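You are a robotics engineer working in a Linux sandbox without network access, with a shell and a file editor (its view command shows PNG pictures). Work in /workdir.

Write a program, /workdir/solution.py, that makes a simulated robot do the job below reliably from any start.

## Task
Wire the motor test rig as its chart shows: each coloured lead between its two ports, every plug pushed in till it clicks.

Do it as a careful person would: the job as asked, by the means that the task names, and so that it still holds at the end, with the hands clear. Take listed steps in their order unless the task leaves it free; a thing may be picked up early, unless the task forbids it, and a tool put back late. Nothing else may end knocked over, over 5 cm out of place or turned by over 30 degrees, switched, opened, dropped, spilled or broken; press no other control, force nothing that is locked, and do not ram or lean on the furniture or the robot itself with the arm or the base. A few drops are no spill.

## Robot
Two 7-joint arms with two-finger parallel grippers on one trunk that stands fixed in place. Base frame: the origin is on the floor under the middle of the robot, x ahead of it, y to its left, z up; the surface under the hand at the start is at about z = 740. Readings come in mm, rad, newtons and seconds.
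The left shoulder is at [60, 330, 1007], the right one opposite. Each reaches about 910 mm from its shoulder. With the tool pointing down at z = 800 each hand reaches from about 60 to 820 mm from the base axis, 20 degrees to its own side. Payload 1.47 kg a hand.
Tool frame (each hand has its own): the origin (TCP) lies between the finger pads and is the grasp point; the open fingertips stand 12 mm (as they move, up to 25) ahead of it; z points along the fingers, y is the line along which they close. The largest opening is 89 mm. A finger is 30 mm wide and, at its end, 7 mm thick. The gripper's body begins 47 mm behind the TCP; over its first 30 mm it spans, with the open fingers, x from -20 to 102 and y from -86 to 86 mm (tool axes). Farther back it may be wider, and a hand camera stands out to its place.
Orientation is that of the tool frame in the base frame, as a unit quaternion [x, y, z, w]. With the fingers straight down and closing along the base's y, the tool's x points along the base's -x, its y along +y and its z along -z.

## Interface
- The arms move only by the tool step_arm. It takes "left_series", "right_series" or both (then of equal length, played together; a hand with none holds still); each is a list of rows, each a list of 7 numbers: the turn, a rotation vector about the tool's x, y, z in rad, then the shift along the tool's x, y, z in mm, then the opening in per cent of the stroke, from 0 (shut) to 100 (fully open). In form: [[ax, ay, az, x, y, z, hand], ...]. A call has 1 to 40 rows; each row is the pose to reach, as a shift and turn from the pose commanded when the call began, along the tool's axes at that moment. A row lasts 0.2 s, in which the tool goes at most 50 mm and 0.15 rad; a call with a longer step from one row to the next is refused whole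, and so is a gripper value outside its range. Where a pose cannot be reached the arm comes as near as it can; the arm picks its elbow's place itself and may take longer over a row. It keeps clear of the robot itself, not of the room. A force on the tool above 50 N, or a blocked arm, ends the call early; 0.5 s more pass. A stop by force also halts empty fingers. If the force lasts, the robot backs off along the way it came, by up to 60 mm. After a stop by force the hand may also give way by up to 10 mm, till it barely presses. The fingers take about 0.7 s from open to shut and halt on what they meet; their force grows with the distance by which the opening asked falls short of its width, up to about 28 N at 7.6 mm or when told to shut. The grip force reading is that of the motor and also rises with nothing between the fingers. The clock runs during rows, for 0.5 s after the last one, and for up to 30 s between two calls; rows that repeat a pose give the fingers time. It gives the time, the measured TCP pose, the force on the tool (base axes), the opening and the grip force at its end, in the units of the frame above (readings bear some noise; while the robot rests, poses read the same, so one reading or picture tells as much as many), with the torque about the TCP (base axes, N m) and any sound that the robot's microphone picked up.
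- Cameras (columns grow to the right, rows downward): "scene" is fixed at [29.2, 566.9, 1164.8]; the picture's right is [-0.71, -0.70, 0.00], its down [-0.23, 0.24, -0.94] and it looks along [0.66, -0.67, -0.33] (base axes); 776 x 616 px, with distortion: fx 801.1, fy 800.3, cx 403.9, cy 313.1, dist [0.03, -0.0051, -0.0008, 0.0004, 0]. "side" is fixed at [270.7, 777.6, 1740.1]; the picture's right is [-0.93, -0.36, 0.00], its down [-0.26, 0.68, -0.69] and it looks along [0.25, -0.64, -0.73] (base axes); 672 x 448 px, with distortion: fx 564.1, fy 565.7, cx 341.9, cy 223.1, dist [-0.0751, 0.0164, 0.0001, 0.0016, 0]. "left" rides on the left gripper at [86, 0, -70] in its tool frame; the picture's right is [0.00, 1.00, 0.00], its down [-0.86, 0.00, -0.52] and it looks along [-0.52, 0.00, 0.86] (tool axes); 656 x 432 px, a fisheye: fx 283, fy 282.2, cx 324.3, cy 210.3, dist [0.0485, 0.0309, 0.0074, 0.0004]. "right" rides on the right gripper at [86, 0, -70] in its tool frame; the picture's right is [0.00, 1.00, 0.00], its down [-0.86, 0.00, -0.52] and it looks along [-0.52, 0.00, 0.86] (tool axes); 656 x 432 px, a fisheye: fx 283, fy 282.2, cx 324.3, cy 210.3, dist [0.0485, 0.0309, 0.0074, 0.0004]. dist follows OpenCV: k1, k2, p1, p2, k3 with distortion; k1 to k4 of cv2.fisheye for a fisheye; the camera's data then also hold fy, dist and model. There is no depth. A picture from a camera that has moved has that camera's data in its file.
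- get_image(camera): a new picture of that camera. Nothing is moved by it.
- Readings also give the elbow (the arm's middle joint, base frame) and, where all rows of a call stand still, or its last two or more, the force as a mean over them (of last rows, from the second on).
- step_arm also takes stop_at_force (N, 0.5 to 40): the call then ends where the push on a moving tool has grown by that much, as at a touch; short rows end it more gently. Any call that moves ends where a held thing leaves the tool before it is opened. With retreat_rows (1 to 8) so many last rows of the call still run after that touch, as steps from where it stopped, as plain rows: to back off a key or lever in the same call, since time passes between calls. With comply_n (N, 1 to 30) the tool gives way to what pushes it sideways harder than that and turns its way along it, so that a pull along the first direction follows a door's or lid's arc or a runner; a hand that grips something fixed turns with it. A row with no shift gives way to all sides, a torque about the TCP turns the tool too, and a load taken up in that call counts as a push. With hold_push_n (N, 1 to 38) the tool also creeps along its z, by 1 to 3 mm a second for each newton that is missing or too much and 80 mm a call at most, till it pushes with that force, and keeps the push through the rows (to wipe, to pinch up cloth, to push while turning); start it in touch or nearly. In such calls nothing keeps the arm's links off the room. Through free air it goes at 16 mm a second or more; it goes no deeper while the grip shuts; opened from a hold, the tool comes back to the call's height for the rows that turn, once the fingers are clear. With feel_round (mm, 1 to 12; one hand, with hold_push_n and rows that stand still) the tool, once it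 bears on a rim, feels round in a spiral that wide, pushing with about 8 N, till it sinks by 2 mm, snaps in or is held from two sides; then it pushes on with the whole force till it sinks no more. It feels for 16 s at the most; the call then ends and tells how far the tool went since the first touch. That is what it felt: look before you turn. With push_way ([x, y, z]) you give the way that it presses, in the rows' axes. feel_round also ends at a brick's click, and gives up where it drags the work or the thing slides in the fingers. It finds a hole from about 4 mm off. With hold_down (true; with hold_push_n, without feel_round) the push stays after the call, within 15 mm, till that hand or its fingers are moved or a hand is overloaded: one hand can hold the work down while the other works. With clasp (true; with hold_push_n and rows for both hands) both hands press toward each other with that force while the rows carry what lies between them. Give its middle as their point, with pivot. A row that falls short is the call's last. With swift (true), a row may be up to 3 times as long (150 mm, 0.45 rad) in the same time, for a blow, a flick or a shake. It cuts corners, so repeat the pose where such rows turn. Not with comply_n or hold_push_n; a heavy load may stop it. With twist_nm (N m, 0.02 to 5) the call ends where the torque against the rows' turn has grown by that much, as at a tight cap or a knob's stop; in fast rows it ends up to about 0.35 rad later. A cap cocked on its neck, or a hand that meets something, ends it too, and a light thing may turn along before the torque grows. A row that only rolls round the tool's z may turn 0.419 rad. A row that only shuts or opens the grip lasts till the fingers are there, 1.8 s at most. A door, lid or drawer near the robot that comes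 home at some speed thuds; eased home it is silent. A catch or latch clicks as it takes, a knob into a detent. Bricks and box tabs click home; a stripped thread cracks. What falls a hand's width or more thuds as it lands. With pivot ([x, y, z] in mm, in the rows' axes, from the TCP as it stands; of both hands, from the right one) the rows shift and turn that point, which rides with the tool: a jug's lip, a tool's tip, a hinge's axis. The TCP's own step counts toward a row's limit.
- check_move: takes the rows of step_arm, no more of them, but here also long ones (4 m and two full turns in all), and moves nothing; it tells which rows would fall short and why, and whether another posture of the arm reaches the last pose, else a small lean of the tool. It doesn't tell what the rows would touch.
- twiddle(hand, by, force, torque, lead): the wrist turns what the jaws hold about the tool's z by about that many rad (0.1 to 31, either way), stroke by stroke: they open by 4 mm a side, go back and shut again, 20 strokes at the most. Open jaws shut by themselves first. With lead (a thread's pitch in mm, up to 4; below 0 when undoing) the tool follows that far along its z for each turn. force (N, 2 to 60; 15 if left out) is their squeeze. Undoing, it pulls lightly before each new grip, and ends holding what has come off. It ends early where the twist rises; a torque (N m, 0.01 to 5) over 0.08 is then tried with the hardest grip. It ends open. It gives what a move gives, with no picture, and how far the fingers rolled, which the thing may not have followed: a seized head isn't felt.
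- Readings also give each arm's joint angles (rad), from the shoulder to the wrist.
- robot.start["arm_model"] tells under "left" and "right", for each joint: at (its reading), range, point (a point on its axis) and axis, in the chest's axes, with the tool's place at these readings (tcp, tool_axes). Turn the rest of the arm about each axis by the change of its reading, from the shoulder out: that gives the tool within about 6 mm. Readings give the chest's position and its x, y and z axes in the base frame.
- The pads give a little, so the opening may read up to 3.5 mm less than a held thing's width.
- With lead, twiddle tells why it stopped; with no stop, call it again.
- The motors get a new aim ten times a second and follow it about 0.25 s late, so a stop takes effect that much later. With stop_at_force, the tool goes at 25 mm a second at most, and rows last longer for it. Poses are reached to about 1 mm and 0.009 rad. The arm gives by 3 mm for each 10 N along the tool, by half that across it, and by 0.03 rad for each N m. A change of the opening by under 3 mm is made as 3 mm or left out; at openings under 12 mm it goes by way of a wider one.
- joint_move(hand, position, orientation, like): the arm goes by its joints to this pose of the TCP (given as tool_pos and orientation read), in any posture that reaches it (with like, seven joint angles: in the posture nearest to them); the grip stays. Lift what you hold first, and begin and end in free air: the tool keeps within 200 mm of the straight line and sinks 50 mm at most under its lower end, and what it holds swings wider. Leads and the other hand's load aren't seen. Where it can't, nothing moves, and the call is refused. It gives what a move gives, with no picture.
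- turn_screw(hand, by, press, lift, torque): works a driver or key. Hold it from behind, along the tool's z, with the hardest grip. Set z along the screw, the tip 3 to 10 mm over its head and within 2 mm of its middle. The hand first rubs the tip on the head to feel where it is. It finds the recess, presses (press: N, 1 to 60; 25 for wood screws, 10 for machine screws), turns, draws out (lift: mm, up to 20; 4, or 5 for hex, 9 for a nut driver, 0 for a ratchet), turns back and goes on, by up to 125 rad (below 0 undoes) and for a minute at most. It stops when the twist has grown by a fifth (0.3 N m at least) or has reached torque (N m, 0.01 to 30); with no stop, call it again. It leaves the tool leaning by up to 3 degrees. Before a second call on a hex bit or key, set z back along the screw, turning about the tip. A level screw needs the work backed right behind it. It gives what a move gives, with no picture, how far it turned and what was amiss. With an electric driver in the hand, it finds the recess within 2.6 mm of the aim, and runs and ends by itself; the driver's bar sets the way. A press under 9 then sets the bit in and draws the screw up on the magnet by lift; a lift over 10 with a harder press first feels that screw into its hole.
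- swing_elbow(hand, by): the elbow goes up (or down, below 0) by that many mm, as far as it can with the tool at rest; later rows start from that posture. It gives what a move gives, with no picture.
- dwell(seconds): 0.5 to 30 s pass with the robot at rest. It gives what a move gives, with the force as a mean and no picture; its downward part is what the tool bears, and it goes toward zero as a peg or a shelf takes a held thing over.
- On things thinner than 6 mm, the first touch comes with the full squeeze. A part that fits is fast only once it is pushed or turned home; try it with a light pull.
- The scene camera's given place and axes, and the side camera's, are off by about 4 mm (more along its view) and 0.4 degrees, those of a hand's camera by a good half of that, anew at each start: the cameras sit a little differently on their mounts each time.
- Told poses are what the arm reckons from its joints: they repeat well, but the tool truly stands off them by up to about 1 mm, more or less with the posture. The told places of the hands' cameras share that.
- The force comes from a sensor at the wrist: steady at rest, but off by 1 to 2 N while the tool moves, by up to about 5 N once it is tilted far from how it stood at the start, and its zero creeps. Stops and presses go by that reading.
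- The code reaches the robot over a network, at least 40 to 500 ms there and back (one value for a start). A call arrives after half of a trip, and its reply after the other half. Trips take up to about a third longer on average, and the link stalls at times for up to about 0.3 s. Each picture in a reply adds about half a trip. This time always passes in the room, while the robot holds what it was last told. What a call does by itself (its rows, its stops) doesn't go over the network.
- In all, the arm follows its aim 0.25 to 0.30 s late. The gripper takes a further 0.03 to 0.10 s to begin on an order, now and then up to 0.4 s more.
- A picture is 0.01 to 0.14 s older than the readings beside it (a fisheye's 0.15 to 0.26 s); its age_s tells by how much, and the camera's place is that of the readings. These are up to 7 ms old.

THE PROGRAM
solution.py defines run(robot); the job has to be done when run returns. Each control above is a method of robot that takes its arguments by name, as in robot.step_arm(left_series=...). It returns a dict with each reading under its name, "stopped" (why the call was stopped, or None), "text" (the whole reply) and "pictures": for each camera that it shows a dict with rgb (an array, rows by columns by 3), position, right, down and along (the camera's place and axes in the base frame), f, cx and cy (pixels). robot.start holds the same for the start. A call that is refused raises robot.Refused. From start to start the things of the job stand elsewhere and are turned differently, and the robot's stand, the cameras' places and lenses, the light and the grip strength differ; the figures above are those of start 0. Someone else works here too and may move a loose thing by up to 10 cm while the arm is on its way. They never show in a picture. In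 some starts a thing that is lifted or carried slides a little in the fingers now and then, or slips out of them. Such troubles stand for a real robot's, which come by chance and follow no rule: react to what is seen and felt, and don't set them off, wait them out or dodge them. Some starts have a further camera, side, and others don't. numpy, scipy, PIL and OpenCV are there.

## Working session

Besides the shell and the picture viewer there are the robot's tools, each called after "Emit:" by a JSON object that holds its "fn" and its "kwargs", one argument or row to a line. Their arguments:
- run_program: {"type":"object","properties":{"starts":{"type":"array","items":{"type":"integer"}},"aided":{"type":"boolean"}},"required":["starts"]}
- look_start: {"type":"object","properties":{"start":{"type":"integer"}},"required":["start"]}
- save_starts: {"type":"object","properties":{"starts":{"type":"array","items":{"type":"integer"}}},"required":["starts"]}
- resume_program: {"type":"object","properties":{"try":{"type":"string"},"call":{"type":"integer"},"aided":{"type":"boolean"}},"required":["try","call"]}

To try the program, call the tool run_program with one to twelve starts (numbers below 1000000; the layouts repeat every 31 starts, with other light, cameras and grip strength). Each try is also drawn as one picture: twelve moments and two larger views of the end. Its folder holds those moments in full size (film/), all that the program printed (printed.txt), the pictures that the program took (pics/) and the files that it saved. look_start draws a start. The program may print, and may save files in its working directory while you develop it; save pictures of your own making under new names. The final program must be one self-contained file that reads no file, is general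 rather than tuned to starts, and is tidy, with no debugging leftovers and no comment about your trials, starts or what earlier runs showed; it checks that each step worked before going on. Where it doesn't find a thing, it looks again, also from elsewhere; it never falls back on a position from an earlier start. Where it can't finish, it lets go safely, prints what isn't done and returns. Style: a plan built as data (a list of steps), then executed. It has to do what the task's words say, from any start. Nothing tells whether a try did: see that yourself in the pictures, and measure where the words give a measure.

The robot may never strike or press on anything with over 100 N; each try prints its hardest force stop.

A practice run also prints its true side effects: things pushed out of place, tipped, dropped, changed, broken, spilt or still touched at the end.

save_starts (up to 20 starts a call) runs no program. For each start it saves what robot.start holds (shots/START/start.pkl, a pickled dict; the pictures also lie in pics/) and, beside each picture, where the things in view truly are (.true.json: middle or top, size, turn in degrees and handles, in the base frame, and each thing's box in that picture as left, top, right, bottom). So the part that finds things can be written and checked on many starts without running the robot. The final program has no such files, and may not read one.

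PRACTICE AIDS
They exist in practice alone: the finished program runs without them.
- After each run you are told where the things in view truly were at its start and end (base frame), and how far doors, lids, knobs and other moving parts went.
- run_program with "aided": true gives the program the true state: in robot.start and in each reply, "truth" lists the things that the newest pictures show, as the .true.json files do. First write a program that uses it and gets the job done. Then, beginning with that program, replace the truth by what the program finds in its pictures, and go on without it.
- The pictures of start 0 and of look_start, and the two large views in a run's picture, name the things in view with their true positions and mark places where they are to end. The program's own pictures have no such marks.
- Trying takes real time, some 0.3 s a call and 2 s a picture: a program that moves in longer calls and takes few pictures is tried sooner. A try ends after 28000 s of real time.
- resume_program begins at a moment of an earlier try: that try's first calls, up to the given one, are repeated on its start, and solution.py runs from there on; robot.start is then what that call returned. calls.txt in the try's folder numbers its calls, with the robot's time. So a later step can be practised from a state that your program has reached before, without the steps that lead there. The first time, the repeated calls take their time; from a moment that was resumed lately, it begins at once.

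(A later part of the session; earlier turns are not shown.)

Emit:
{"fn": "run_program", "kwargs": {
  "starts": [0,11,21],
  "aided": true
}}

```text
start 0: the program ran to its end; ended at 31 s after 19 calls; force stops 0; side effects: none; picture: runs/006_start0/film.png
truly, at the start (base frame, mm): yellow lead middle [496.0, 105.0, 743.0]; yellow plug middle [606.0, 124.0, 746.0], turned -95.0 degrees; yellow plug middle [601.0, 68.0, 746.0], turned -95.0 degrees; red lead middle [489.0, 210.0, 743.0]; red plug middle [597.0, 229.0, 746.0], turned -95.0 degrees; red plug middle [592.0, 173.0, 746.0], turned -95.0 degrees; black lead middle [440.0, -67.0, 744.0]; black plug middle [547.0, -41.0, 746.0], turned -90.0 degrees; black plug middle [545.0, -97.0, 746.0], turned -91.0 degrees; blue lead middle [444.0, -202.0, 743.0]; blue plug middle [539.0, -143.0, 746.0], turned -73.0 degrees; blue plug middle [555.0, -196.0, 746.0], turned -73.0 degrees; white lead middle [537.0, -42.0, 743.0]; white plug middle [641.0, -7.0, 746.0], turned -86.0 degrees; white plug middle [645.0, -63.0, 746.0], turned -86.0 degrees; saddle middle [512.0, 415.0, 769.0], turned -90.0 degrees
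truly, at the end (base frame, mm): yellow lead middle [496.0, 105.0, 743.0]; yellow plug middle [606.0, 124.0, 746.0], turned -95.0 degrees; yellow plug middle [601.0, 68.0, 746.0], turned -95.0 degrees; red lead middle [489.0, 210.0, 743.0]; red plug middle [597.0, 229.0, 746.0], turned -95.0 degrees; red plug middle [592.0, 173.0, 746.0], turned -95.0 degrees; black lead middle [440.0, -67.0, 744.0]; black plug middle [547.0, -41.0, 746.0], turned -90.0 degrees; black plug middle [545.0, -97.0, 746.0], turned -91.0 degrees; blue lead middle [444.0, -202.0, 743.0]; blue plug middle [539.0, -143.0, 746.0], turned -73.0 degrees; blue plug middle [555.0, -196.0, 746.0], turned -73.0 degrees; white lead middle [537.0, -42.0, 743.0]; white plug middle [641.0, -7.0, 746.0], turned -86.0 degrees; white plug middle [645.0, -63.0, 746.0], turned -86.0 degrees; saddle middle [512.0, 415.0, 769.0], turned -90.0 degrees
    t0 l [ 437.4  152.6 1059.4] y0 w88.8 F[0. 0. 0.] q[-0.56 -2.58] gap999  
    t0 r [ 436.5 -155.4 1016.7] y0 w88.8 F[0. 0. 0.] q[-0.55 -2.59] gap999  
[ 87.62   0.49 -73.37]
[ 87.59   0.11 -66.89]
Rig(origin=array([706.68, 203.33, 778.  ]), yaw=np.float64(0.10383971657796232))
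    t3 r [ 500.  -296.9  949.3] y-8 w88.8 F[-0.2 -0.2  0. ] q[-0.03 -2.92] gap37  
    t5 l [621.7 153.3 873. ] y0 w88.8 F[ 0.2 -0.6  0.1] q[ 0.02 -2.35] gap999  
    t8 l [623.   23.3 873.6] y0 w88.8 F[ 0.5 -0.7  0.5] q[ 0.05 -2.12] gap999  
    t10 l [577.2  23.6 927.8] y-0 w88.8 F[ 0.1  0.  -0.1] q[ 0.03 -2.63] gap999  
    t14 l [577.4 152.5 928.1] y-0 w88.8 F[0. 0. 0.] q[-0.01 -2.84] gap999  
[ 87.94   0.36 -73.61]
  holes [0.8  0.78 0.8  0.67 0.78 0.78 0.74 0.5  0.27 0.23] Rig(origin=array([704.78, 206.14, 777.13]), yaw=np.float64(0.07585262816497496))
    t17 l [499.8 329.  950.4] y8 w88.8 F[-0.1  0.3 -0.2] q[-0.13 -2.99] gap999  
    t19 r [622.5 -80.3 873.1] y0 w88.8 F[-0.3 -0.4  0. ] q[ 0.03 -2.22] gap104  
    t22 r [ 622.8 -210.3  873. ] y-0 w88.8 F[ 0.  -0.9 -0.2] q[ 0.07 -2.52] gap55  
    t26 r [ 577.3 -211.2  928.1] y0 w88.8 F[-0.1 -0.4  0. ] q[ 0.06 -2.92] gap62  
    t28 r [577.2 -80.6 927.2] y0 w88.8 F[-0.6 -0.4 -0.4] q[-0.   -2.72] gap115  
[ 87.99   0.19 -67.29]
  holes [0.07 0.13 0.55 0.54 0.38 0.32 0.56 0.22 0.55 0.76] Rig(origin=array([704.69, 206.51, 776.31]), yaw=np.float64(-0.1736461004669139))
    t31 r [ 500.  -297.   950.2] y-8 w88.8 F[-0.4  0.1  0.1] q[-0.13 -2.92] gap34  
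['yellow plug at (598, 69, 746), yaw -5 m0.45', 'yellow plug at (603, 125, 746), yaw -5 m0.42']
['red plug at (592, 174, 746), yaw -4 m0.44', 'red plug at (597, 230, 746), yaw -3 m0.40']
['black plug at (547, -41, 746), yaw -1 m0.62', 'black plug at (545, -97, 746), yaw -2 m0.59', 'black plug at (490, 403, 746), yaw 172 m0.04']
['white plug at (645, -63, 746), yaw 5 m0.51', 'white plug at (640, -7, 746), yaw 5 m0.51']
['blue plug at (535, -143, 746), yaw 17 m0.56', 'blue plug at (552, -197, 746), yaw 17 m0.54']

start 11: the program ran to its end; ended at 44 s after 19 calls; force stops 0; side effects: none; picture: runs/006_start11/film.png
truly, at the start (base frame, mm): yellow lead middle [498.0, 12.0, 744.0]; yellow plug middle [610.0, 12.0, 746.0], turned -100.0 degrees; yellow plug middle [596.0, -44.0, 746.0], turned -107.0 degrees; red lead middle [549.0, 68.0, 743.0]; red plug middle [635.0, 139.0, 746.0], turned -64.0 degrees; red plug middle [655.0, 86.0, 746.0], turned -65.0 degrees; black lead middle [476.0, -214.0, 743.0]; black plug middle [585.0, -231.0, 746.0], turned -113.0 degrees; black plug middle [562.0, -282.0, 746.0], turned -113.0 degrees; blue lead middle [488.0, -377.0, 743.0]; blue plug middle [595.0, -347.0, 746.0], turned -89.0 degrees; blue plug middle [596.0, -403.0, 746.0], turned -89.0 degrees; white lead middle [533.0, -76.0, 743.0]; white plug middle [641.0, -94.0, 746.0], turned -114.0 degrees; white plug middle [619.0, -145.0, 746.0], turned -114.0 degrees; saddle middle [512.0, 315.0, 769.0], turned -90.0 degrees
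truly, at the end (base frame, mm): yellow lead middle [498.0, 12.0, 744.0]; yellow plug middle [610.0, 12.0, 746.0], turned -100.0 degrees; yellow plug middle [596.0, -44.0, 746.0], turned -107.0 degrees; red lead middle [549.0, 68.0, 743.0]; red plug middle [635.0, 139.0, 746.0], turned -64.0 degrees; red plug middle [655.0, 86.0, 746.0], turned -65.0 degrees; black lead middle [476.0, -214.0, 743.0]; black plug middle [585.0, -231.0, 746.0], turned -113.0 degrees; black plug middle [562.0, -282.0, 746.0], turned -113.0 degrees; blue lead middle [488.0, -377.0, 743.0]; blue plug middle [595.0, -347.0, 746.0], turned -89.0 degrees; blue plug middle [596.0, -403.0, 746.0], turned -89.0 degrees; white lead middle [533.0, -76.0, 743.0]; white plug middle [641.0, -94.0, 746.0], turned -114.0 degrees; white plug middle [619.0, -145.0, 746.0], turned -114.0 degrees; tailstock middle [499.0, 400.0, 772.0], turned -90.0 degrees
    t0 l [ 455.1   86.9 1037.2] y0 w88.8 F[0. 0. 0.] q[ 0.08 -2.59] gap999  
    t0 r [ 558.9 -304.8 1020.8] y0 w88.8 F[0. 0. 0.] q[-1.46 -2.57] gap999  
[ 84.85   3.98 -69.25]
[ 89.34   1.09 -71.28]
Rig(origin=array([706.66, 108.03, 778.  ]), yaw=np.float64(0.3024980410378736))
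    t8 r [ 499.8 -392.5  950.3] y-0 w88.8 F[ 0.1  0.  -0.3] q[-0.14  3.01] gap84  
    t10 l [621.5  57.1 872.7] y0 w88.8 F[-0.2  0.3  0. ] q[-0.   -2.19] gap999  
    t12 l [622.4 -72.  872.4] y-0 w88.8 F[-0.2  0.5 -0.6] q[ 0.03 -2.04] gap999  
    t14 l [577.1 -73.2 928.4] y-0 w88.8 F[-0.7  0.3  0. ] q[ 0.   -2.51] gap999  
    t17 l [576.5  58.1 927.9] y-0 w88.8 F[-0.1 -0.3 -0.5] q[-0.01 -2.69] gap999  
[ 88.29   2.34 -72.91]
  holes [0.65 0.61 0.77 0.48 0.54 0.55 0.65 0.21 0.21 0.21] Rig(origin=array([704.  , 106.04, 778.88]), yaw=np.float64(0.5796773240187503))
    t20 l [500.3 329.2 950.1] y8 w88.8 F[-0.2 -0.1 -0.1] q[-0.17 -2.99] gap999  
    t27 r [ 623.1 -176.7  872.4] y-0 w88.8 F[ 1.1 -0.2  0.1] q[ 0.07 -2.4 ] gap160  
    t30 r [ 624.7 -305.4  873.3] y-8 w88.8 F[ 1.5 -0.2 -0.3] q[ 0.   -2.62] gap133  
    t33 r [ 578.9 -307.2  928.5] y-8 w88.8 F[-0.5 -0.1 -0.2] q[ 0.04 -2.96] gap132  
    t36 r [ 577.7 -176.3  927.4] y-0 w88.8 F[-0.5  0.  -0.2] q[-0.01 -2.88] gap173  
[ 89.36   1.06 -71.45]
  holes [0.19 0.3  0.7  0.64 0.55 0.67 0.76 0.63 0.68 0.8 ] Rig(origin=array([703.56, 107.7 , 776.89]), yaw=np.float64(0.13008719666320168))
    t44 r [ 500.2 -392.3  950.4] y-0 w88.8 F[-0.4  0.1  0. ] q[-0.2   3.01] gap85  
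['yellow plug at (594, -43, 746), yaw -17 m0.44', 'yellow plug at (607, 13, 746), yaw -11 m0.37']
['red plug at (654, 87, 746), yaw 28 m0.30', 'red plug at (634, 139, 746), yaw 28 m0.26']
['black plug at (585, -231, 746), yaw -24 m0.69', 'black plug at (562, -282, 746), yaw -24 m0.67', 'black plug at (489, 299, 746), yaw 173 m0.10', 'black plug at (533, 299, 746), yaw 3 m0.05']
['white plug at (618, -145, 746), yaw -24 m0.51', 'white plug at (641, -94, 746), yaw -24 m0.49', 'white plug at (497, 316, 746), yaw 99 m0.08', 'white plug at (477, 318, 746), yaw 101 m0.08']
['blue plug at (593, -347, 746), yaw 1 m0.40', 'blue plug at (594, -402, 746), yaw 2 m0.39']

start 21: the program ran to its end; ended at 27 s after 19 calls; force stops 0; side effects: none; picture: runs/006_start21/film.png
truly, at the start (base frame, mm): yellow lead middle [496.0, 110.0, 744.0]; yellow plug middle [611.0, 134.0, 746.0], turned -86.0 degrees; yellow plug middle [595.0, 81.0, 747.0], turned -85.0 degrees; red lead middle [540.0, 271.0, 743.0]; red plug middle [649.0, 279.0, 746.0], turned -101.0 degrees; red plug middle [639.0, 224.0, 746.0], turned -101.0 degrees; black lead middle [513.0, -151.0, 743.0]; black plug middle [613.0, -105.0, 746.0], turned -80.0 degrees; black plug middle [623.0, -160.0, 746.0], turned -80.0 degrees; blue lead middle [511.0, -261.0, 743.0]; blue plug middle [608.0, -204.0, 746.0], turned -74.0 degrees; blue plug middle [623.0, -258.0, 746.0], turned -74.0 degrees; white lead middle [529.0, 34.0, 744.0]; white plug middle [633.0, 3.0, 746.0], turned -118.0 degrees; white plug middle [610.0, -40.0, 746.0], turned -123.0 degrees; saddle middle [512.0, 415.0, 769.0], turned -90.0 degrees
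truly, at the end (base frame, mm): yellow lead middle [496.0, 110.0, 744.0]; yellow plug middle [611.0, 134.0, 746.0], turned -86.0 degrees; yellow plug middle [595.0, 81.0, 747.0], turned -85.0 degrees; red lead middle [540.0, 271.0, 743.0]; red plug middle [649.0, 279.0, 746.0], turned -101.0 degrees; red plug middle [639.0, 224.0, 746.0], turned -101.0 degrees; black lead middle [513.0, -151.0, 743.0]; black plug middle [613.0, -105.0, 746.0], turned -80.0 degrees; black plug middle [623.0, -160.0, 746.0], turned -80.0 degrees; blue lead middle [511.0, -261.0, 743.0]; blue plug middle [608.0, -204.0, 746.0], turned -74.0 degrees; blue plug middle [623.0, -258.0, 746.0], turned -74.0 degrees; white lead middle [529.0, 34.0, 744.0]; white plug middle [633.0, 3.0, 746.0], turned -118.0 degrees; white plug middle [610.0, -40.0, 746.0], turned -123.0 degrees; saddle middle [512.0, 415.0, 769.0], turned -90.0 degrees
    t0 l [ 410.8  213.3 1043.6] y0 w88.8 F[0. 0. 0.] q[-0.43 -2.65] gap999  
    t0 r [ 418.7 -196.9 1022.8] y0 w88.8 F[0. 0. 0.] q[-0.23 -2.72] gap999  
[ 85.78  -0.1  -65.11]
[ 86.89   0.44 -73.19]
Rig(origin=array([709.  , 204.63, 778.  ]), yaw=np.float64(-0.1992549783879927))
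    t2 r [ 500.1 -295.8  949.9] y-8 w88.8 F[-0.1  0.   0.2] q[-0.03 -2.93] gap35  
    t4 l [623.7 154.  872.5] y0 w88.8 F[ 1.1  0.5 -0.1] q[ 0.03 -2.35] gap999  
    t7 l [623.4  26.8 872.7] y0 w88.8 F[ 1.3  0.6 -0.2] q[ 0.06 -2.12] gap999  
    t10 l [578.6  25.5 927.4] y-0 w88.8 F[-0.2 -0.1  0. ] q[ 0.02 -2.64] gap999  
    t12 l [579.3 155.2 928. ] y-0 w88.8 F[-0.2 -0.1  0.1] q[-0.02 -2.85] gap999  
[ 86.16  -0.53 -65.57]
  holes [0.76 0.66 0.79 0.61 0.73 0.67 0.72 0.37 0.26 0.22] Rig(origin=array([704.54, 206.12, 774.9 ]), yaw=np.float64(0.04529305272008406))
    t15 l [500.3 329.  950.3] y8 w88.8 F[ 0.  -0.1 -0.2] q[-0.14 -2.99] gap999  
    t17 r [622.9 -79.7 873.4] y-0 w88.8 F[0.  0.2 0.4] q[ 0.05 -2.18] gap101  
    t19 r [ 622.3 -211.   873.5] y0 w88.8 F[0.2 0.  0.5] q[ 0.05 -2.54] gap55  
    t22 r [ 577.6 -209.6  927.5] y-0 w88.8 F[0.1 0.3 0.3] q[ 0.04 -2.92] gap63  
    t24 r [578.2 -79.1 928.3] y0 w88.8 F[ 0.4  0.2 -0.5] q[ 0.   -2.72] gap114  
[ 87.07   0.36 -73.28]
  holes [0.09 0.15 0.6  0.56 0.56 0.57 0.63 0.31 0.54 0.76] Rig(origin=array([706.09, 206.25, 776.02]), yaw=np.float64(-0.2590491835751142))
    t26 r [ 500.1 -296.4  950.1] y-8 w88.8 F[0.1 0.5 0.4] q[-0.13 -2.92] gap33  
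['yellow plug at (592, 81, 746), yaw 4 m0.42', 'yellow plug at (608, 134, 746), yaw 4 m0.37']
['red plug at (638, 224, 746), yaw -9 m0.36', 'red plug at (648, 279, 746), yaw -9 m0.33']
['black plug at (621, -161, 746), yaw 9 m0.63', 'black plug at (612, -106, 746), yaw 9 m0.62', 'black plug at (488, 402, 746), yaw 173 m0.23', 'black plug at (534, 402, 746), yaw 4 m0.14']
['white plug at (609, -41, 746), yaw -33 m0.55', 'white plug at (632, 2, 746), yaw -26 m0.52']
['blue plug at (604, -205, 746), yaw 16 m0.50', 'blue plug at (619, -259, 746), yaw 16 m0.47']
```

```bash
cd /workdir; ls; ls src dev runs; wc -l src/*.py dev/*.py; cat src/00_head.py src/10_view.py
```

```text
dev
pics
runs
shots
solution.py
src
start0
view
dev:
__pycache__
a1.py
a2.py
a3.py
a4.py
a5.py
a6.py
a7.py
arm.py
build.py
geo.py
kin.py
lib.py
mont.py
show.py
t1.py
x1.py

runs:
003_start0
004_start0
005_start0
006_start0
006_start11
006_start21

src:
00_head.py
10_view.py
20_rig.py
30_plug.py
40_arm.py
   81 src/00_head.py
  143 src/10_view.py
   79 src/20_rig.py
  124 src/30_plug.py
  157 src/40_arm.py
   18 dev/a1.py
   10 dev/a2.py
   19 dev/a3.py
   23 dev/a4.py
    8 dev/a5.py
   25 dev/a6.py
   66 dev/a7.py
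   30 dev/arm.py
    8 dev/build.py
   40 dev/geo.py
   20 dev/kin.py
  584 dev/lib.py
   28 dev/mont.py
   10 dev/show.py
   30 dev/t1.py
   24 dev/x1.py
 1527 total
"""Wire the motor test rig as its chart shows.

Lengths are in mm and angles in degrees unless a name says otherwise; places are in the base frame.
"""
import itertools
import time
from dataclasses import dataclass

import cv2
import numpy as np
from scipy import ndimage, optimize
from scipy.spatial.transform import Rotation

# ---------------------------------------------------------------- what the things look like
COLOURS = ("yellow", "red", "black", "white", "blue")
TABLE = 740.0
UP = np.array([0.0, 0.0, 1.0])

# A plug, along its axis from the middle of its coloured body.
BODY_RADIUS, BODY_HALF = 6.0, 14.0
BOOT_RADIUS, BOOT_END = 4.0, -24.0
PIN_LENGTH = {"yellow": 14.0, "blue": 14.0, "red": 9.5, "black": 9.5, "white": 9.5}
PIN_RADIUS = {"yellow": 1.75, "blue": 1.75, "red": 2.75, "black": 2.75, "white": 2.75}
LYING = TABLE + BODY_RADIUS

# The rig, from its leftmost port: depth into the boxes, distance to the right, height above the ports.
PORT_NAMES = ("stop box OUT", "speed controller STOP", "speed controller POWER", "speed controller MOTOR",
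              "supply MAIN", "supply AUX", "test motor DRIVE", "test motor SENSOR",
              "rev counter PULSE", "rev counter POWER")
PORT_ALONG = np.array([0.0, 67, 111, 155, 214, 258, 317, 361, 420, 464])
PORT_RADIUS = np.array([2.0, 2, 3, 3, 3, 3, 3, 2, 2, 3])
PORT_HEIGHT = 38.0
BOXES = ((-30, 30, "yellow"), (45, 177, None), (192, 280, "black"), (295, 383, "blue"), (398, 486, "white"))
WALL_ALONG = 695.0

# The hand, in its tool frame.
STROKE = 88.8
FINGER_HALF, FINGER_THICK = 15.0, 7.0
FINGER_EDGES = (((15, 45.5, 12.1), (15, 49.5, 12.1), (0, 0, 1)), ((12, 45.0, 12), (-12, 45.0, 12), (0, -1, 0)),
                ((-15, 45.3, 8), (-15, 45.3, -20), (0, -1, 0)), ((15, 53.3, 5), (15, 53.3, -12), (0, 1, 0)))


def unit(v):
    return v / np.linalg.norm(v, axis=-1, keepdims=True)


def ramp(x, low, high):
    return np.clip((x - low) / (high - low), 0.0, 1.0)


def wrap(angle):
    return (angle + 180.0) % 360.0 - 180.0


def heading(yaw):
    """The level unit vector at this yaw, and the one to its left."""
    c, s = np.cos(np.radians(yaw)), np.sin(np.radians(yaw))
    return np.array([c, s, 0.0]), np.array([-s, c, 0.0])


def grid(*axes):
    return np.stack(np.meshgrid(*axes, indexing="ij"), -1).reshape(-1, len(axes)).astype(float)


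def span(low, high, step):
    return np.arange(low, high + step / 2, step)


def climb(score, start, steps):
    """The nearest maximum of a score."""
    start = np.asarray(start, float)
    simplex = np.vstack([start, start + np.diag(steps)])
    return optimize.minimize(lambda x: -score(x), start, method="Nelder-Mead",
                             options=dict(initial_simplex=simplex, xatol=0.03, fatol=1e-4)).x


def tip_ahead(opening):
    """How far the fingertips stand ahead of the TCP at this opening."""
    return 25.4 - 13.4 * (max(opening - 10.0, 0.0) / (STROKE - 10.0)) ** 2.5


# ---------------------------------------------------------------- pictures
class Lens:
    """A hand's fisheye camera; it turns points in the camera's axes into pixels and back."""

    def __init__(self, picture):
        self.focal = np.array([picture["f"], picture["fy"]])
        self.centre = np.array([picture["cx"], picture["cy"]])
        self.dist = np.asarray(picture["dist"], float)
        rows, columns = picture["rgb"].shape[:2]
        plane = (np.stack(np.meshgrid(np.arange(columns), np.arange(rows)), -1) - self.centre) / self.focal
        radius = np.maximum(np.linalg.norm(plane, axis=-1), 1e-9)
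        angles = np.linspace(0.0, 1.5, 600)
        angle = np.interp(radius, self._bend(angles), angles)
        self.rays = np.dstack([plane * (np.sin(angle) / radius)[..., None], np.cos(angle)])
        self.field = angle < 1.06

    def _bend(self, angle):
        return angle * np.polyval(np.r_[self.dist[::-1], 1.0], angle * angle)

    def pixels(self, points):
        radius = np.maximum(np.hypot(points[..., 0], points[..., 1]), 1e-9)
        bent = self._bend(np.minimum(np.arctan2(radius, points[..., 2]), 1.5))
        return points[..., :2] * (bent / radius)[..., None] * self.focal + self.centre


def lookup(image, pixels):
    """Interpolated values of a picture at any array of pixels; 0 outside it."""
    flat = pixels.reshape(-1, 2).astype(np.float32)
    padded = np.pad(flat, ((0, -len(flat) % 1024), (0, 0))).reshape(-1, 1024, 2)
    values = cv2.remap(image, padded, None, cv2.INTER_LINEAR)
    return values.reshape((-1,) + image.shape[2:])[:len(flat)].reshape(pixels.shape[:-1] + image.shape[2:])


def picture_axes(picture):
    return np.array([picture["right"], picture["down"], picture["along"]], float)


class HandCamera:
    """The camera on a hand, with its place on the mount."""

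    def __init__(self, picture, tool_pos, tool_rot):
        self.lens = Lens(picture)
        self.axes = tool_rot.inv().apply(picture_axes(picture))
        self.told = tool_rot.inv().apply(picture["position"] - tool_pos)
        self.place = self.told.copy()

    def pixels(self, tool_points, place=None):
        return self.lens.pixels((tool_points - (self.place if place is None else place)) @ self.axes.T)

    def calibrate(self, pictures):
        """Find the camera's place on the hand from the outline of the open fingers."""
        grey = np.mean([picture["rgb"][..., 1] for picture in pictures], axis=0).astype(np.float32)
        grey = np.log(cv2.GaussianBlur(grey, (0, 0), 1.0) + 5.0)
        points, normals = [], []
        for (first, last, normal), side in itertools.product(FINGER_EDGES, (1, -1)):
            points.append(np.linspace(first, last, 12) * (1, side, 1))
            normals.append(np.tile(np.multiply(normal, (0.7, 0.7 * side, 0.7)), (12, 1)))
        points, normals = np.vstack(points), np.vstack(normals)

        def contrast(place):
            outside = lookup(grey, self.pixels(points + normals, place))
            return np.clip(outside - lookup(grey, self.pixels(points - normals, place)), -0.3, 0.6).mean(-1)

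        places = self.told + grid(span(-8, 8, 1), span(-7, 7, 1), span(-8, 8, 1))
        self.place = climb(contrast, places[contrast(places[:, None]).argmax()], (0.5, 0.5, 0.5))

    def unhidden(self, opening):
        """The pixels that the hand itself does not cover."""
        half, tip = opening / 2, tip_ahead(opening)
        parts = [grid((-17, 17), (half - 1, half + 10), (tip + 1.5, tip - 45)),
                 grid((-14, 14), (half - 1, half + 22), (tip - 29, tip - 60)),
                 np.vstack([grid((-14, 16), (half - 1, half + 24), (tip - 38, tip - 55)),
                            grid((-14, 16), (4, 38 + 0.55 * half), (-44, -48))])]
        hidden = np.zeros(self.lens.field.shape, np.uint8)
        for part, side in itertools.product(parts, (1, -1)):
            outline = np.round(self.pixels(part * (1, side, 1))).astype(np.int32)
            cv2.fillConvexPoly(hidden, cv2.convexHull(outline), 1)
        hidden[int(self.pixels(np.array([30.0, 0.0, -43.0]))[1]):] = 1
        return self.lens.field & (cv2.dilate(hidden, np.ones((3, 3), np.uint8)) == 0)


class View:
    """One picture of a hand's camera, sorted into the table and the five colours of the leads."""

    def __init__(self, camera, picture, opening):
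        self.lens = camera.lens
        self.axes = picture_axes(picture)
        self.tool_axes = self.axes.T @ camera.axes
        self.tool_pos = picture["position"] - self.tool_axes @ camera.told
        self.origin = self.tool_pos + self.tool_axes @ camera.place
        self.seen = camera.unhidden(opening).astype(np.float32)
        self.rgb = picture["rgb"].astype(np.float32)
        self.grey = np.log(cv2.GaussianBlur(self.rgb.mean(-1), (0, 0), 0.5) + 6.0)
        self._sort_colours()

    def _sort_colours(self):
        """Colours are judged against the green of the table round them, which takes out light and colour cast."""
        smooth = cv2.GaussianBlur(self.rgb, (0, 0), 0.7) + 4.0
        logs = np.log(cv2.GaussianBlur(smooth, (0, 0), 0.8))
        tint = logs[..., ::2] - logs[..., 1:2]
        rays = self.lens.rays[::4, ::4] @ self.axes
        ground = self.origin + rays * ((TABLE - self.origin[2]) / np.minimum(rays[..., 2], -1e-3))[..., None]
        bench = (self.seen[::4, ::4] > 0) & (ground[..., 0] > 250) & (ground[..., 0] < 690) & (abs(ground[..., 1]) < 450)
        tint = tint - np.median(tint[::4, ::4][bench], axis=0)
        table = cv2.erode((abs(tint).max(-1) < 0.15) * self.seen, np.ones((3, 3), np.uint8))

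        def around(image):
            small = cv2.resize(image, None, fx=0.125, fy=0.125, interpolation=cv2.INTER_AREA)
            small = cv2.GaussianBlur(small, (0, 0), 3.0) + 0.02 * cv2.GaussianBlur(small, (0, 0), 15.0)
            return cv2.resize(small, image.shape[1::-1]) + 1e-9

        self.ratio = smooth * around(table)[..., None] / around(smooth * table[..., None])
        red, green, blue = np.moveaxis(self.ratio, -1, 0)
        redness, blueness = np.log(red / green), np.log(blue / green)
        yellowish = ramp(-blueness, 0.1, 0.3)
        reddish = ramp(redness, 0.55, 0.8) * ramp(blueness + 0.4 * redness, -0.1, 0.2)
        bluish = ramp(blueness - redness, 0.1, 0.3)
        greyish = (1 - yellowish) * (1 - reddish) * (1 - bluish)
        tinge = np.log(cv2.GaussianBlur(0.75 * red + 0.25 * blue, (0, 0), 0.7) / cv2.GaussianBlur(green, (0, 0), 0.7))
        maps = {"yellow": ramp((red + green) / 2 - blue, 0.2, 1.1) * yellowish * (1 - reddish),
                "red": ramp(red - green, 0.3, 1.3) * reddish,
                "blue": ramp(blue - red, 0.2, 0.9) * bluish,
                "white": ramp(green + np.minimum(tinge, 0.3), 1.25, 1.95) * ramp(tinge, 0.08, 0.2) * greyish,
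                "black": (ramp(1 - green + np.minimum(tinge, 0.3), 0.22, 0.6) * ramp(tinge, 0.03, 0.13)
                          * ramp(red, 1.35, 1.05) * greyish)}
        maps["thing"] = np.maximum.reduce([ramp(tinge, 0.12, 0.26), ramp(blueness - redness, 0.2, 0.45), *maps.values()])
        self.maps = {name: (image * self.seen).astype(np.float32) for name, image in maps.items()}

    def pixels(self, points):
        return self.lens.pixels((points - self.origin) @ self.axes.T)


def colours_at(views, points, names):
    """How much of each colour the views show at these points, and how many of the views see them."""
    totals, count = {name: 0.0 for name in names}, 0.0
    for view in views:
        pixels = view.pixels(points)
        count = count + lookup(view.seen, pixels)
        for name in names:
            totals[name] = totals[name] + lookup(view.maps[name], pixels)
    return {name: total / np.maximum(count, 0.5) for name, total in totals.items()}, count
```

```bash
cd /workdir; cat src/20_rig.py src/30_plug.py
```

```text
# ---------------------------------------------------------------- the rig and its chart
@dataclass
class Rig:
    """The place of the leftmost port, and the yaw of the way into the ports."""
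    origin: np.ndarray
    yaw: float

    def point(self, depth=0.0, along=0.0, height=0.0):
        inward, left = heading(self.yaw)
        return (self.origin + np.multiply.outer(depth, inward) - np.multiply.outer(along, left)
                + np.multiply.outer(height, UP))

    def local(self, points):
        inward, left = heading(self.yaw)
        return (points - self.origin) @ np.array([inward, -left, UP]).T

    def port(self, index):
        return self.point(along=PORT_ALONG[index])


def find_boxes(views):
    """The rig's rough place from the colours of its boxes, or None."""
    marks = []
    for first, last, colour in BOXES:
        for along in np.linspace(first + 6, last - 6, 4):
            marks += [((0, along, -32), "thing", 1), ((-9, along, -PORT_HEIGHT), "thing", -1)]
            if colour:
                marks += [((0, along, height), colour, 1) for height in (-8, 8)]
        if colour:
            marks += [((0, along, height), colour, -1) for along in (first - 7, last + 7) for height in (-8, 8)]
    local, signs = np.array([m[0] for m in marks], float), np.array([m[2] for m in marks])
    names = np.array([m[1] for m in marks])

    def match(places, yaw):
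        points = Rig(np.array([0.0, 0.0, TABLE + PORT_HEIGHT]), yaw).point(*local.T) + places[:, None]
        found, _ = colours_at(views, points, set(names))
        return sum((found[name] * signs)[:, names == name].sum(1) for name in found) / (signs > 0).sum()

    places = grid(span(600, 800, 5), span(0, 380, 5), [0])
    score, place, yaw = max(((s.max(), places[s.argmax()], yaw) for yaw in span(-9, 9, 3) for s in [match(places, yaw)]),
                            key=lambda found: found[0])
    x, y, yaw = climb(lambda p: match(np.array([[p[0], p[1], 0.0]]), p[2])[0], (place[0], place[1], yaw), (3, 3, 1))
    return Rig(np.array([x, y, TABLE + PORT_HEIGHT]), yaw) if score > 0.3 else None


def hole_contrast(views, rig, shifts, ports=slice(None)):
    """How much darker the ports' holes are than their rims, for each shift of the rig and each port."""
    turn = np.radians(span(0, 330, 30))
    total, count = 0.0, 0.0
    for view in views:
        grey = []
        for radii in (PORT_RADIUS[ports, None] + 0.8, PORT_RADIUS[ports, None] * 0.45):
            ring = rig.point(0.0, PORT_ALONG[ports, None] + radii * np.cos(turn), radii * np.sin(turn))
            grey.append(lookup(view.grey, view.pixels(ring + shifts[:, None, None])))
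        middle = rig.point(along=PORT_ALONG[ports])
        weight = (lookup(view.seen, view.pixels(middle + shifts[:, None])) > 0.99) * (
            200.0 / np.linalg.norm(middle - view.origin, axis=-1)) ** 4
        step = np.clip(grey[0] - grey[1].mean(-1, keepdims=True), -0.5, 0.8)
        total, count = total + weight * (step.mean(-1) - 0.5 * step.std(-1)), count + weight
    return total / np.maximum(count, 0.3)


def find_ports(views, rough):
    """The rig's exact place from the holes of its ports, or None."""
    middle = PORT_ALONG[-1] / 2

    def turned(yaw):
        return Rig(rough.point(along=middle) + middle * heading(yaw)[1], yaw)

    shifts = grid(span(-10, 10, 1), span(-8, 8, 1), [0])
    _, shift, yaw = max(((s.max(), shifts[s.argmax()], yaw) for yaw in rough.yaw + span(-2, 2, 0.4)
                         for s in [hole_contrast(views, turned(yaw), shifts).sum(1)]), key=lambda found: found[0])
    best = climb(lambda p: hole_contrast(views, turned(p[3]), p[None, :3]).sum(), (*shift, yaw), (0.7, 0.7, 0.7, 0.2))
    rig = Rig(turned(best[3]).origin + best[:3], best[3])
    holes = hole_contrast(views, rig, np.zeros((1, 3)))[0]
    print("  holes", holes.round(2), rig)  # DEV
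    return rig if (holes > 0.05).sum() >= 5 else None


# ---------------------------------------------------------------- plugs
@dataclass
class Plug:
    """A plug: the middle of its body, the yaw of its pin and how well the pictures bear it out."""
    colour: str
    place: np.ndarray
    yaw: float
    match: float = 0.0

    def point(self, ahead=0.0, left=0.0, up=0.0):
        forward, sideways = heading(self.yaw)
        return (self.place + np.multiply.outer(ahead, forward) + np.multiply.outer(left, sideways)
                + np.multiply.outer(up, UP))

    def __str__(self):
        return "%s plug at (%.0f, %.0f, %.0f), yaw %.0f" % (self.colour, *self.place, self.yaw) + " m%.2f" % self.match


def outline(origin, rays, place, axis, colour, blur):
    """How much of each ray meets a plug's body, boot and pin, and how far along the axis it passes."""
    cosine = rays @ axis
    sine = np.sqrt(np.maximum(1 - cosine ** 2, 1e-6))
    offset = origin - place
    across = abs(rays @ np.cross(offset, axis)) / sine
    along = (offset @ axis - cosine * (rays @ offset)) / sine ** 2

    def cylinder(radius, first, last):
        reach = np.sqrt(np.maximum(radius ** 2 - across ** 2, 0.0)) * abs(cosine) / sine
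        depth = np.minimum(radius - across, np.minimum(along + reach - first, last - along + reach) * sine)
        return ramp(depth, -blur, blur)

    body = cylinder(BODY_RADIUS, -BODY_HALF, BODY_HALF)
    boot = cylinder(BOOT_RADIUS, BOOT_END, -BODY_HALF)
    pin = cylinder(PIN_RADIUS[colour], BODY_HALF, BODY_HALF + PIN_LENGTH[colour])
    boot, pin = np.where(cosine > 0, boot, boot * (1 - body)), np.where(cosine > 0, pin * (1 - body), pin)
    return body * (1 - boot) * (1 - pin), boot, pin, along, across


def plug_match(views, plug):
    """A function that tells how well a plug of this colour near this place agrees with the views (1 at best)."""
    patches = []
    for view in views:
        rays = view.lens.rays @ view.axes
        way = plug.place - view.origin
        distance = np.linalg.norm(way)
        near = (rays @ (way / distance) > np.cos(34.0 / distance)) & (view.seen > 0)
        if near.sum() > 0.5 * np.pi * (34.0 / distance * view.lens.focal[0]) ** 2:
            own, black = view.maps[plug.colour][near], view.maps["black"][near]
            other = np.maximum.reduce([view.maps[name][near] for name in COLOURS if name not in (plug.colour, "black")])
            patches.append((view.origin, rays[near], own, black, other, 1.2 * distance / view.lens.focal[0]))

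    def match(place, axis):
        gain = size = 1e-6
        for origin, rays, own, black, other, blur in patches:
            body, boot, pin, along, across = outline(origin, rays, place, axis, plug.colour, blur)
            rim = (ramp(across, 10.0, 9.0) * ramp(along, BOOT_END - 1, BOOT_END + 2) * ramp(along, 32.0, 30.0)
                   * (1 - body - boot - pin))
            gain += (body * (2 * own + 0.7 * other - 1) + boot * (2 * black + 0.7 * other - 1) - rim * own).sum()
            if plug.colour == "black":
                gain -= (pin * own).sum() * 0.3
            else:
                gain -= ((boot + pin) * own).sum()
            size += (body + boot).sum()
        return gain / size

    return match


def fit_plug(views, guess, free_height=False):
    match = plug_match(views, guess)
    if free_height:
        best = climb(lambda p: match(p[:3], heading(p[3])[0]), (*guess.place, guess.yaw), (1.5, 1.5, 1.5, 4))
    else:
        x, y, yaw = climb(lambda p: match(np.array([p[0], p[1], guess.place[2]]), heading(p[2])[0]),
                          (*guess.place[:2], guess.yaw), (1.5, 1.5, 4))
        best = np.array([x, y, guess.place[2], yaw])
    return Plug(guess.colour, best[:3], wrap(best[3]), match(best[:3], heading(best[3])[0]))


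def find_plugs(views, rig, colour, near=None):
    """The plugs of this colour that lie on the table, the surest first."""
    low, high = ((250, -480), (720, 400)) if near is None else (near[:2] - 45, near[:2] + 45)
    xs, ys = span(low[0], high[0], 1.5), span(low[1], high[1], 1.5)
    points = grid(xs, ys, [LYING])
    local = rig.local(points)
    ground = (local[:, 0] < -8) | (local[:, 1] < -50) | (local[:, 1] > PORT_ALONG[-1] + 45)
    found, _ = colours_at(views, points, [colour])
    plan = (found[colour] * ground).reshape(len(xs), len(ys)).astype(np.float32)
    thick = cv2.GaussianBlur(cv2.erode(cv2.GaussianBlur(plan, (0, 0), 0.8), np.ones((3, 3), np.uint8)), (0, 0), 3.0)
    peaks = np.argwhere((thick == ndimage.maximum_filter(thick, 13)) & (thick > 0.25))
    peaks = sorted(peaks, key=lambda peak: -thick[tuple(peak)])[:8]

    body, flanks = grid(span(-11, 11, 3.7), (-3.5, 0, 3.5)), grid(span(-10, 10, 5), (-10, 10))
    boot, waist, front = grid((-21, -18), (-1.5, 1.5)), grid((-23, -20), (-7.5, 7.5)), grid((20, 24, 33, 37), (-4, 0, 4))
    cord = grid((-29, -33, -37), [0])
    marks = np.vstack([body, flanks, boot, waist, front, cord])
    own = np.concatenate([np.full(len(part), weight / len(part)) for part, weight in (
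        (body, 1.0), (flanks, -0.5), (boot, 0.0 if colour == "black" else -0.3), (waist, -0.3), (front, -0.6), (cord, 0.3))])
    dark = np.concatenate([np.zeros(len(body) + len(flanks)), np.full(len(boot), 0.3 / len(boot)),
                           np.zeros(len(waist) + len(front) + len(cord))])
    plugs = []
    for row, column in peaks:
        places = grid(xs[row] + span(-8, 8, 2), ys[column] + span(-8, 8, 2), [LYING])
        yaws = span(0, 352, 8)
        offsets = np.array([Plug(colour, np.zeros(3), yaw).point(*marks.T) for yaw in yaws])
        found, _ = colours_at(views, places[:, None, None] + offsets, {colour, "black"})
        score = found[colour] @ own + found["black"] @ dark
        place, yaw = np.unravel_index(score.argmax(), score.shape)
        if score.max() > 0.4:
            plug = fit_plug(views, Plug(colour, places[place], yaws[yaw]))
            plug.coarse = score.max()  # DEV
            plugs.append(plug)
    kept = []
    for plug in sorted(plugs, key=lambda plug: -plug.match):
        if plug.match > 0.0 and not any(overlap(plug, other) for other in kept):
            kept.append(plug)
    return kept


def overlap(one, other):
    marks = span(-12, 12, 4)
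    return np.linalg.norm(one.point(marks)[:, None] - other.point(marks), axis=-1).min() < 7.0
```

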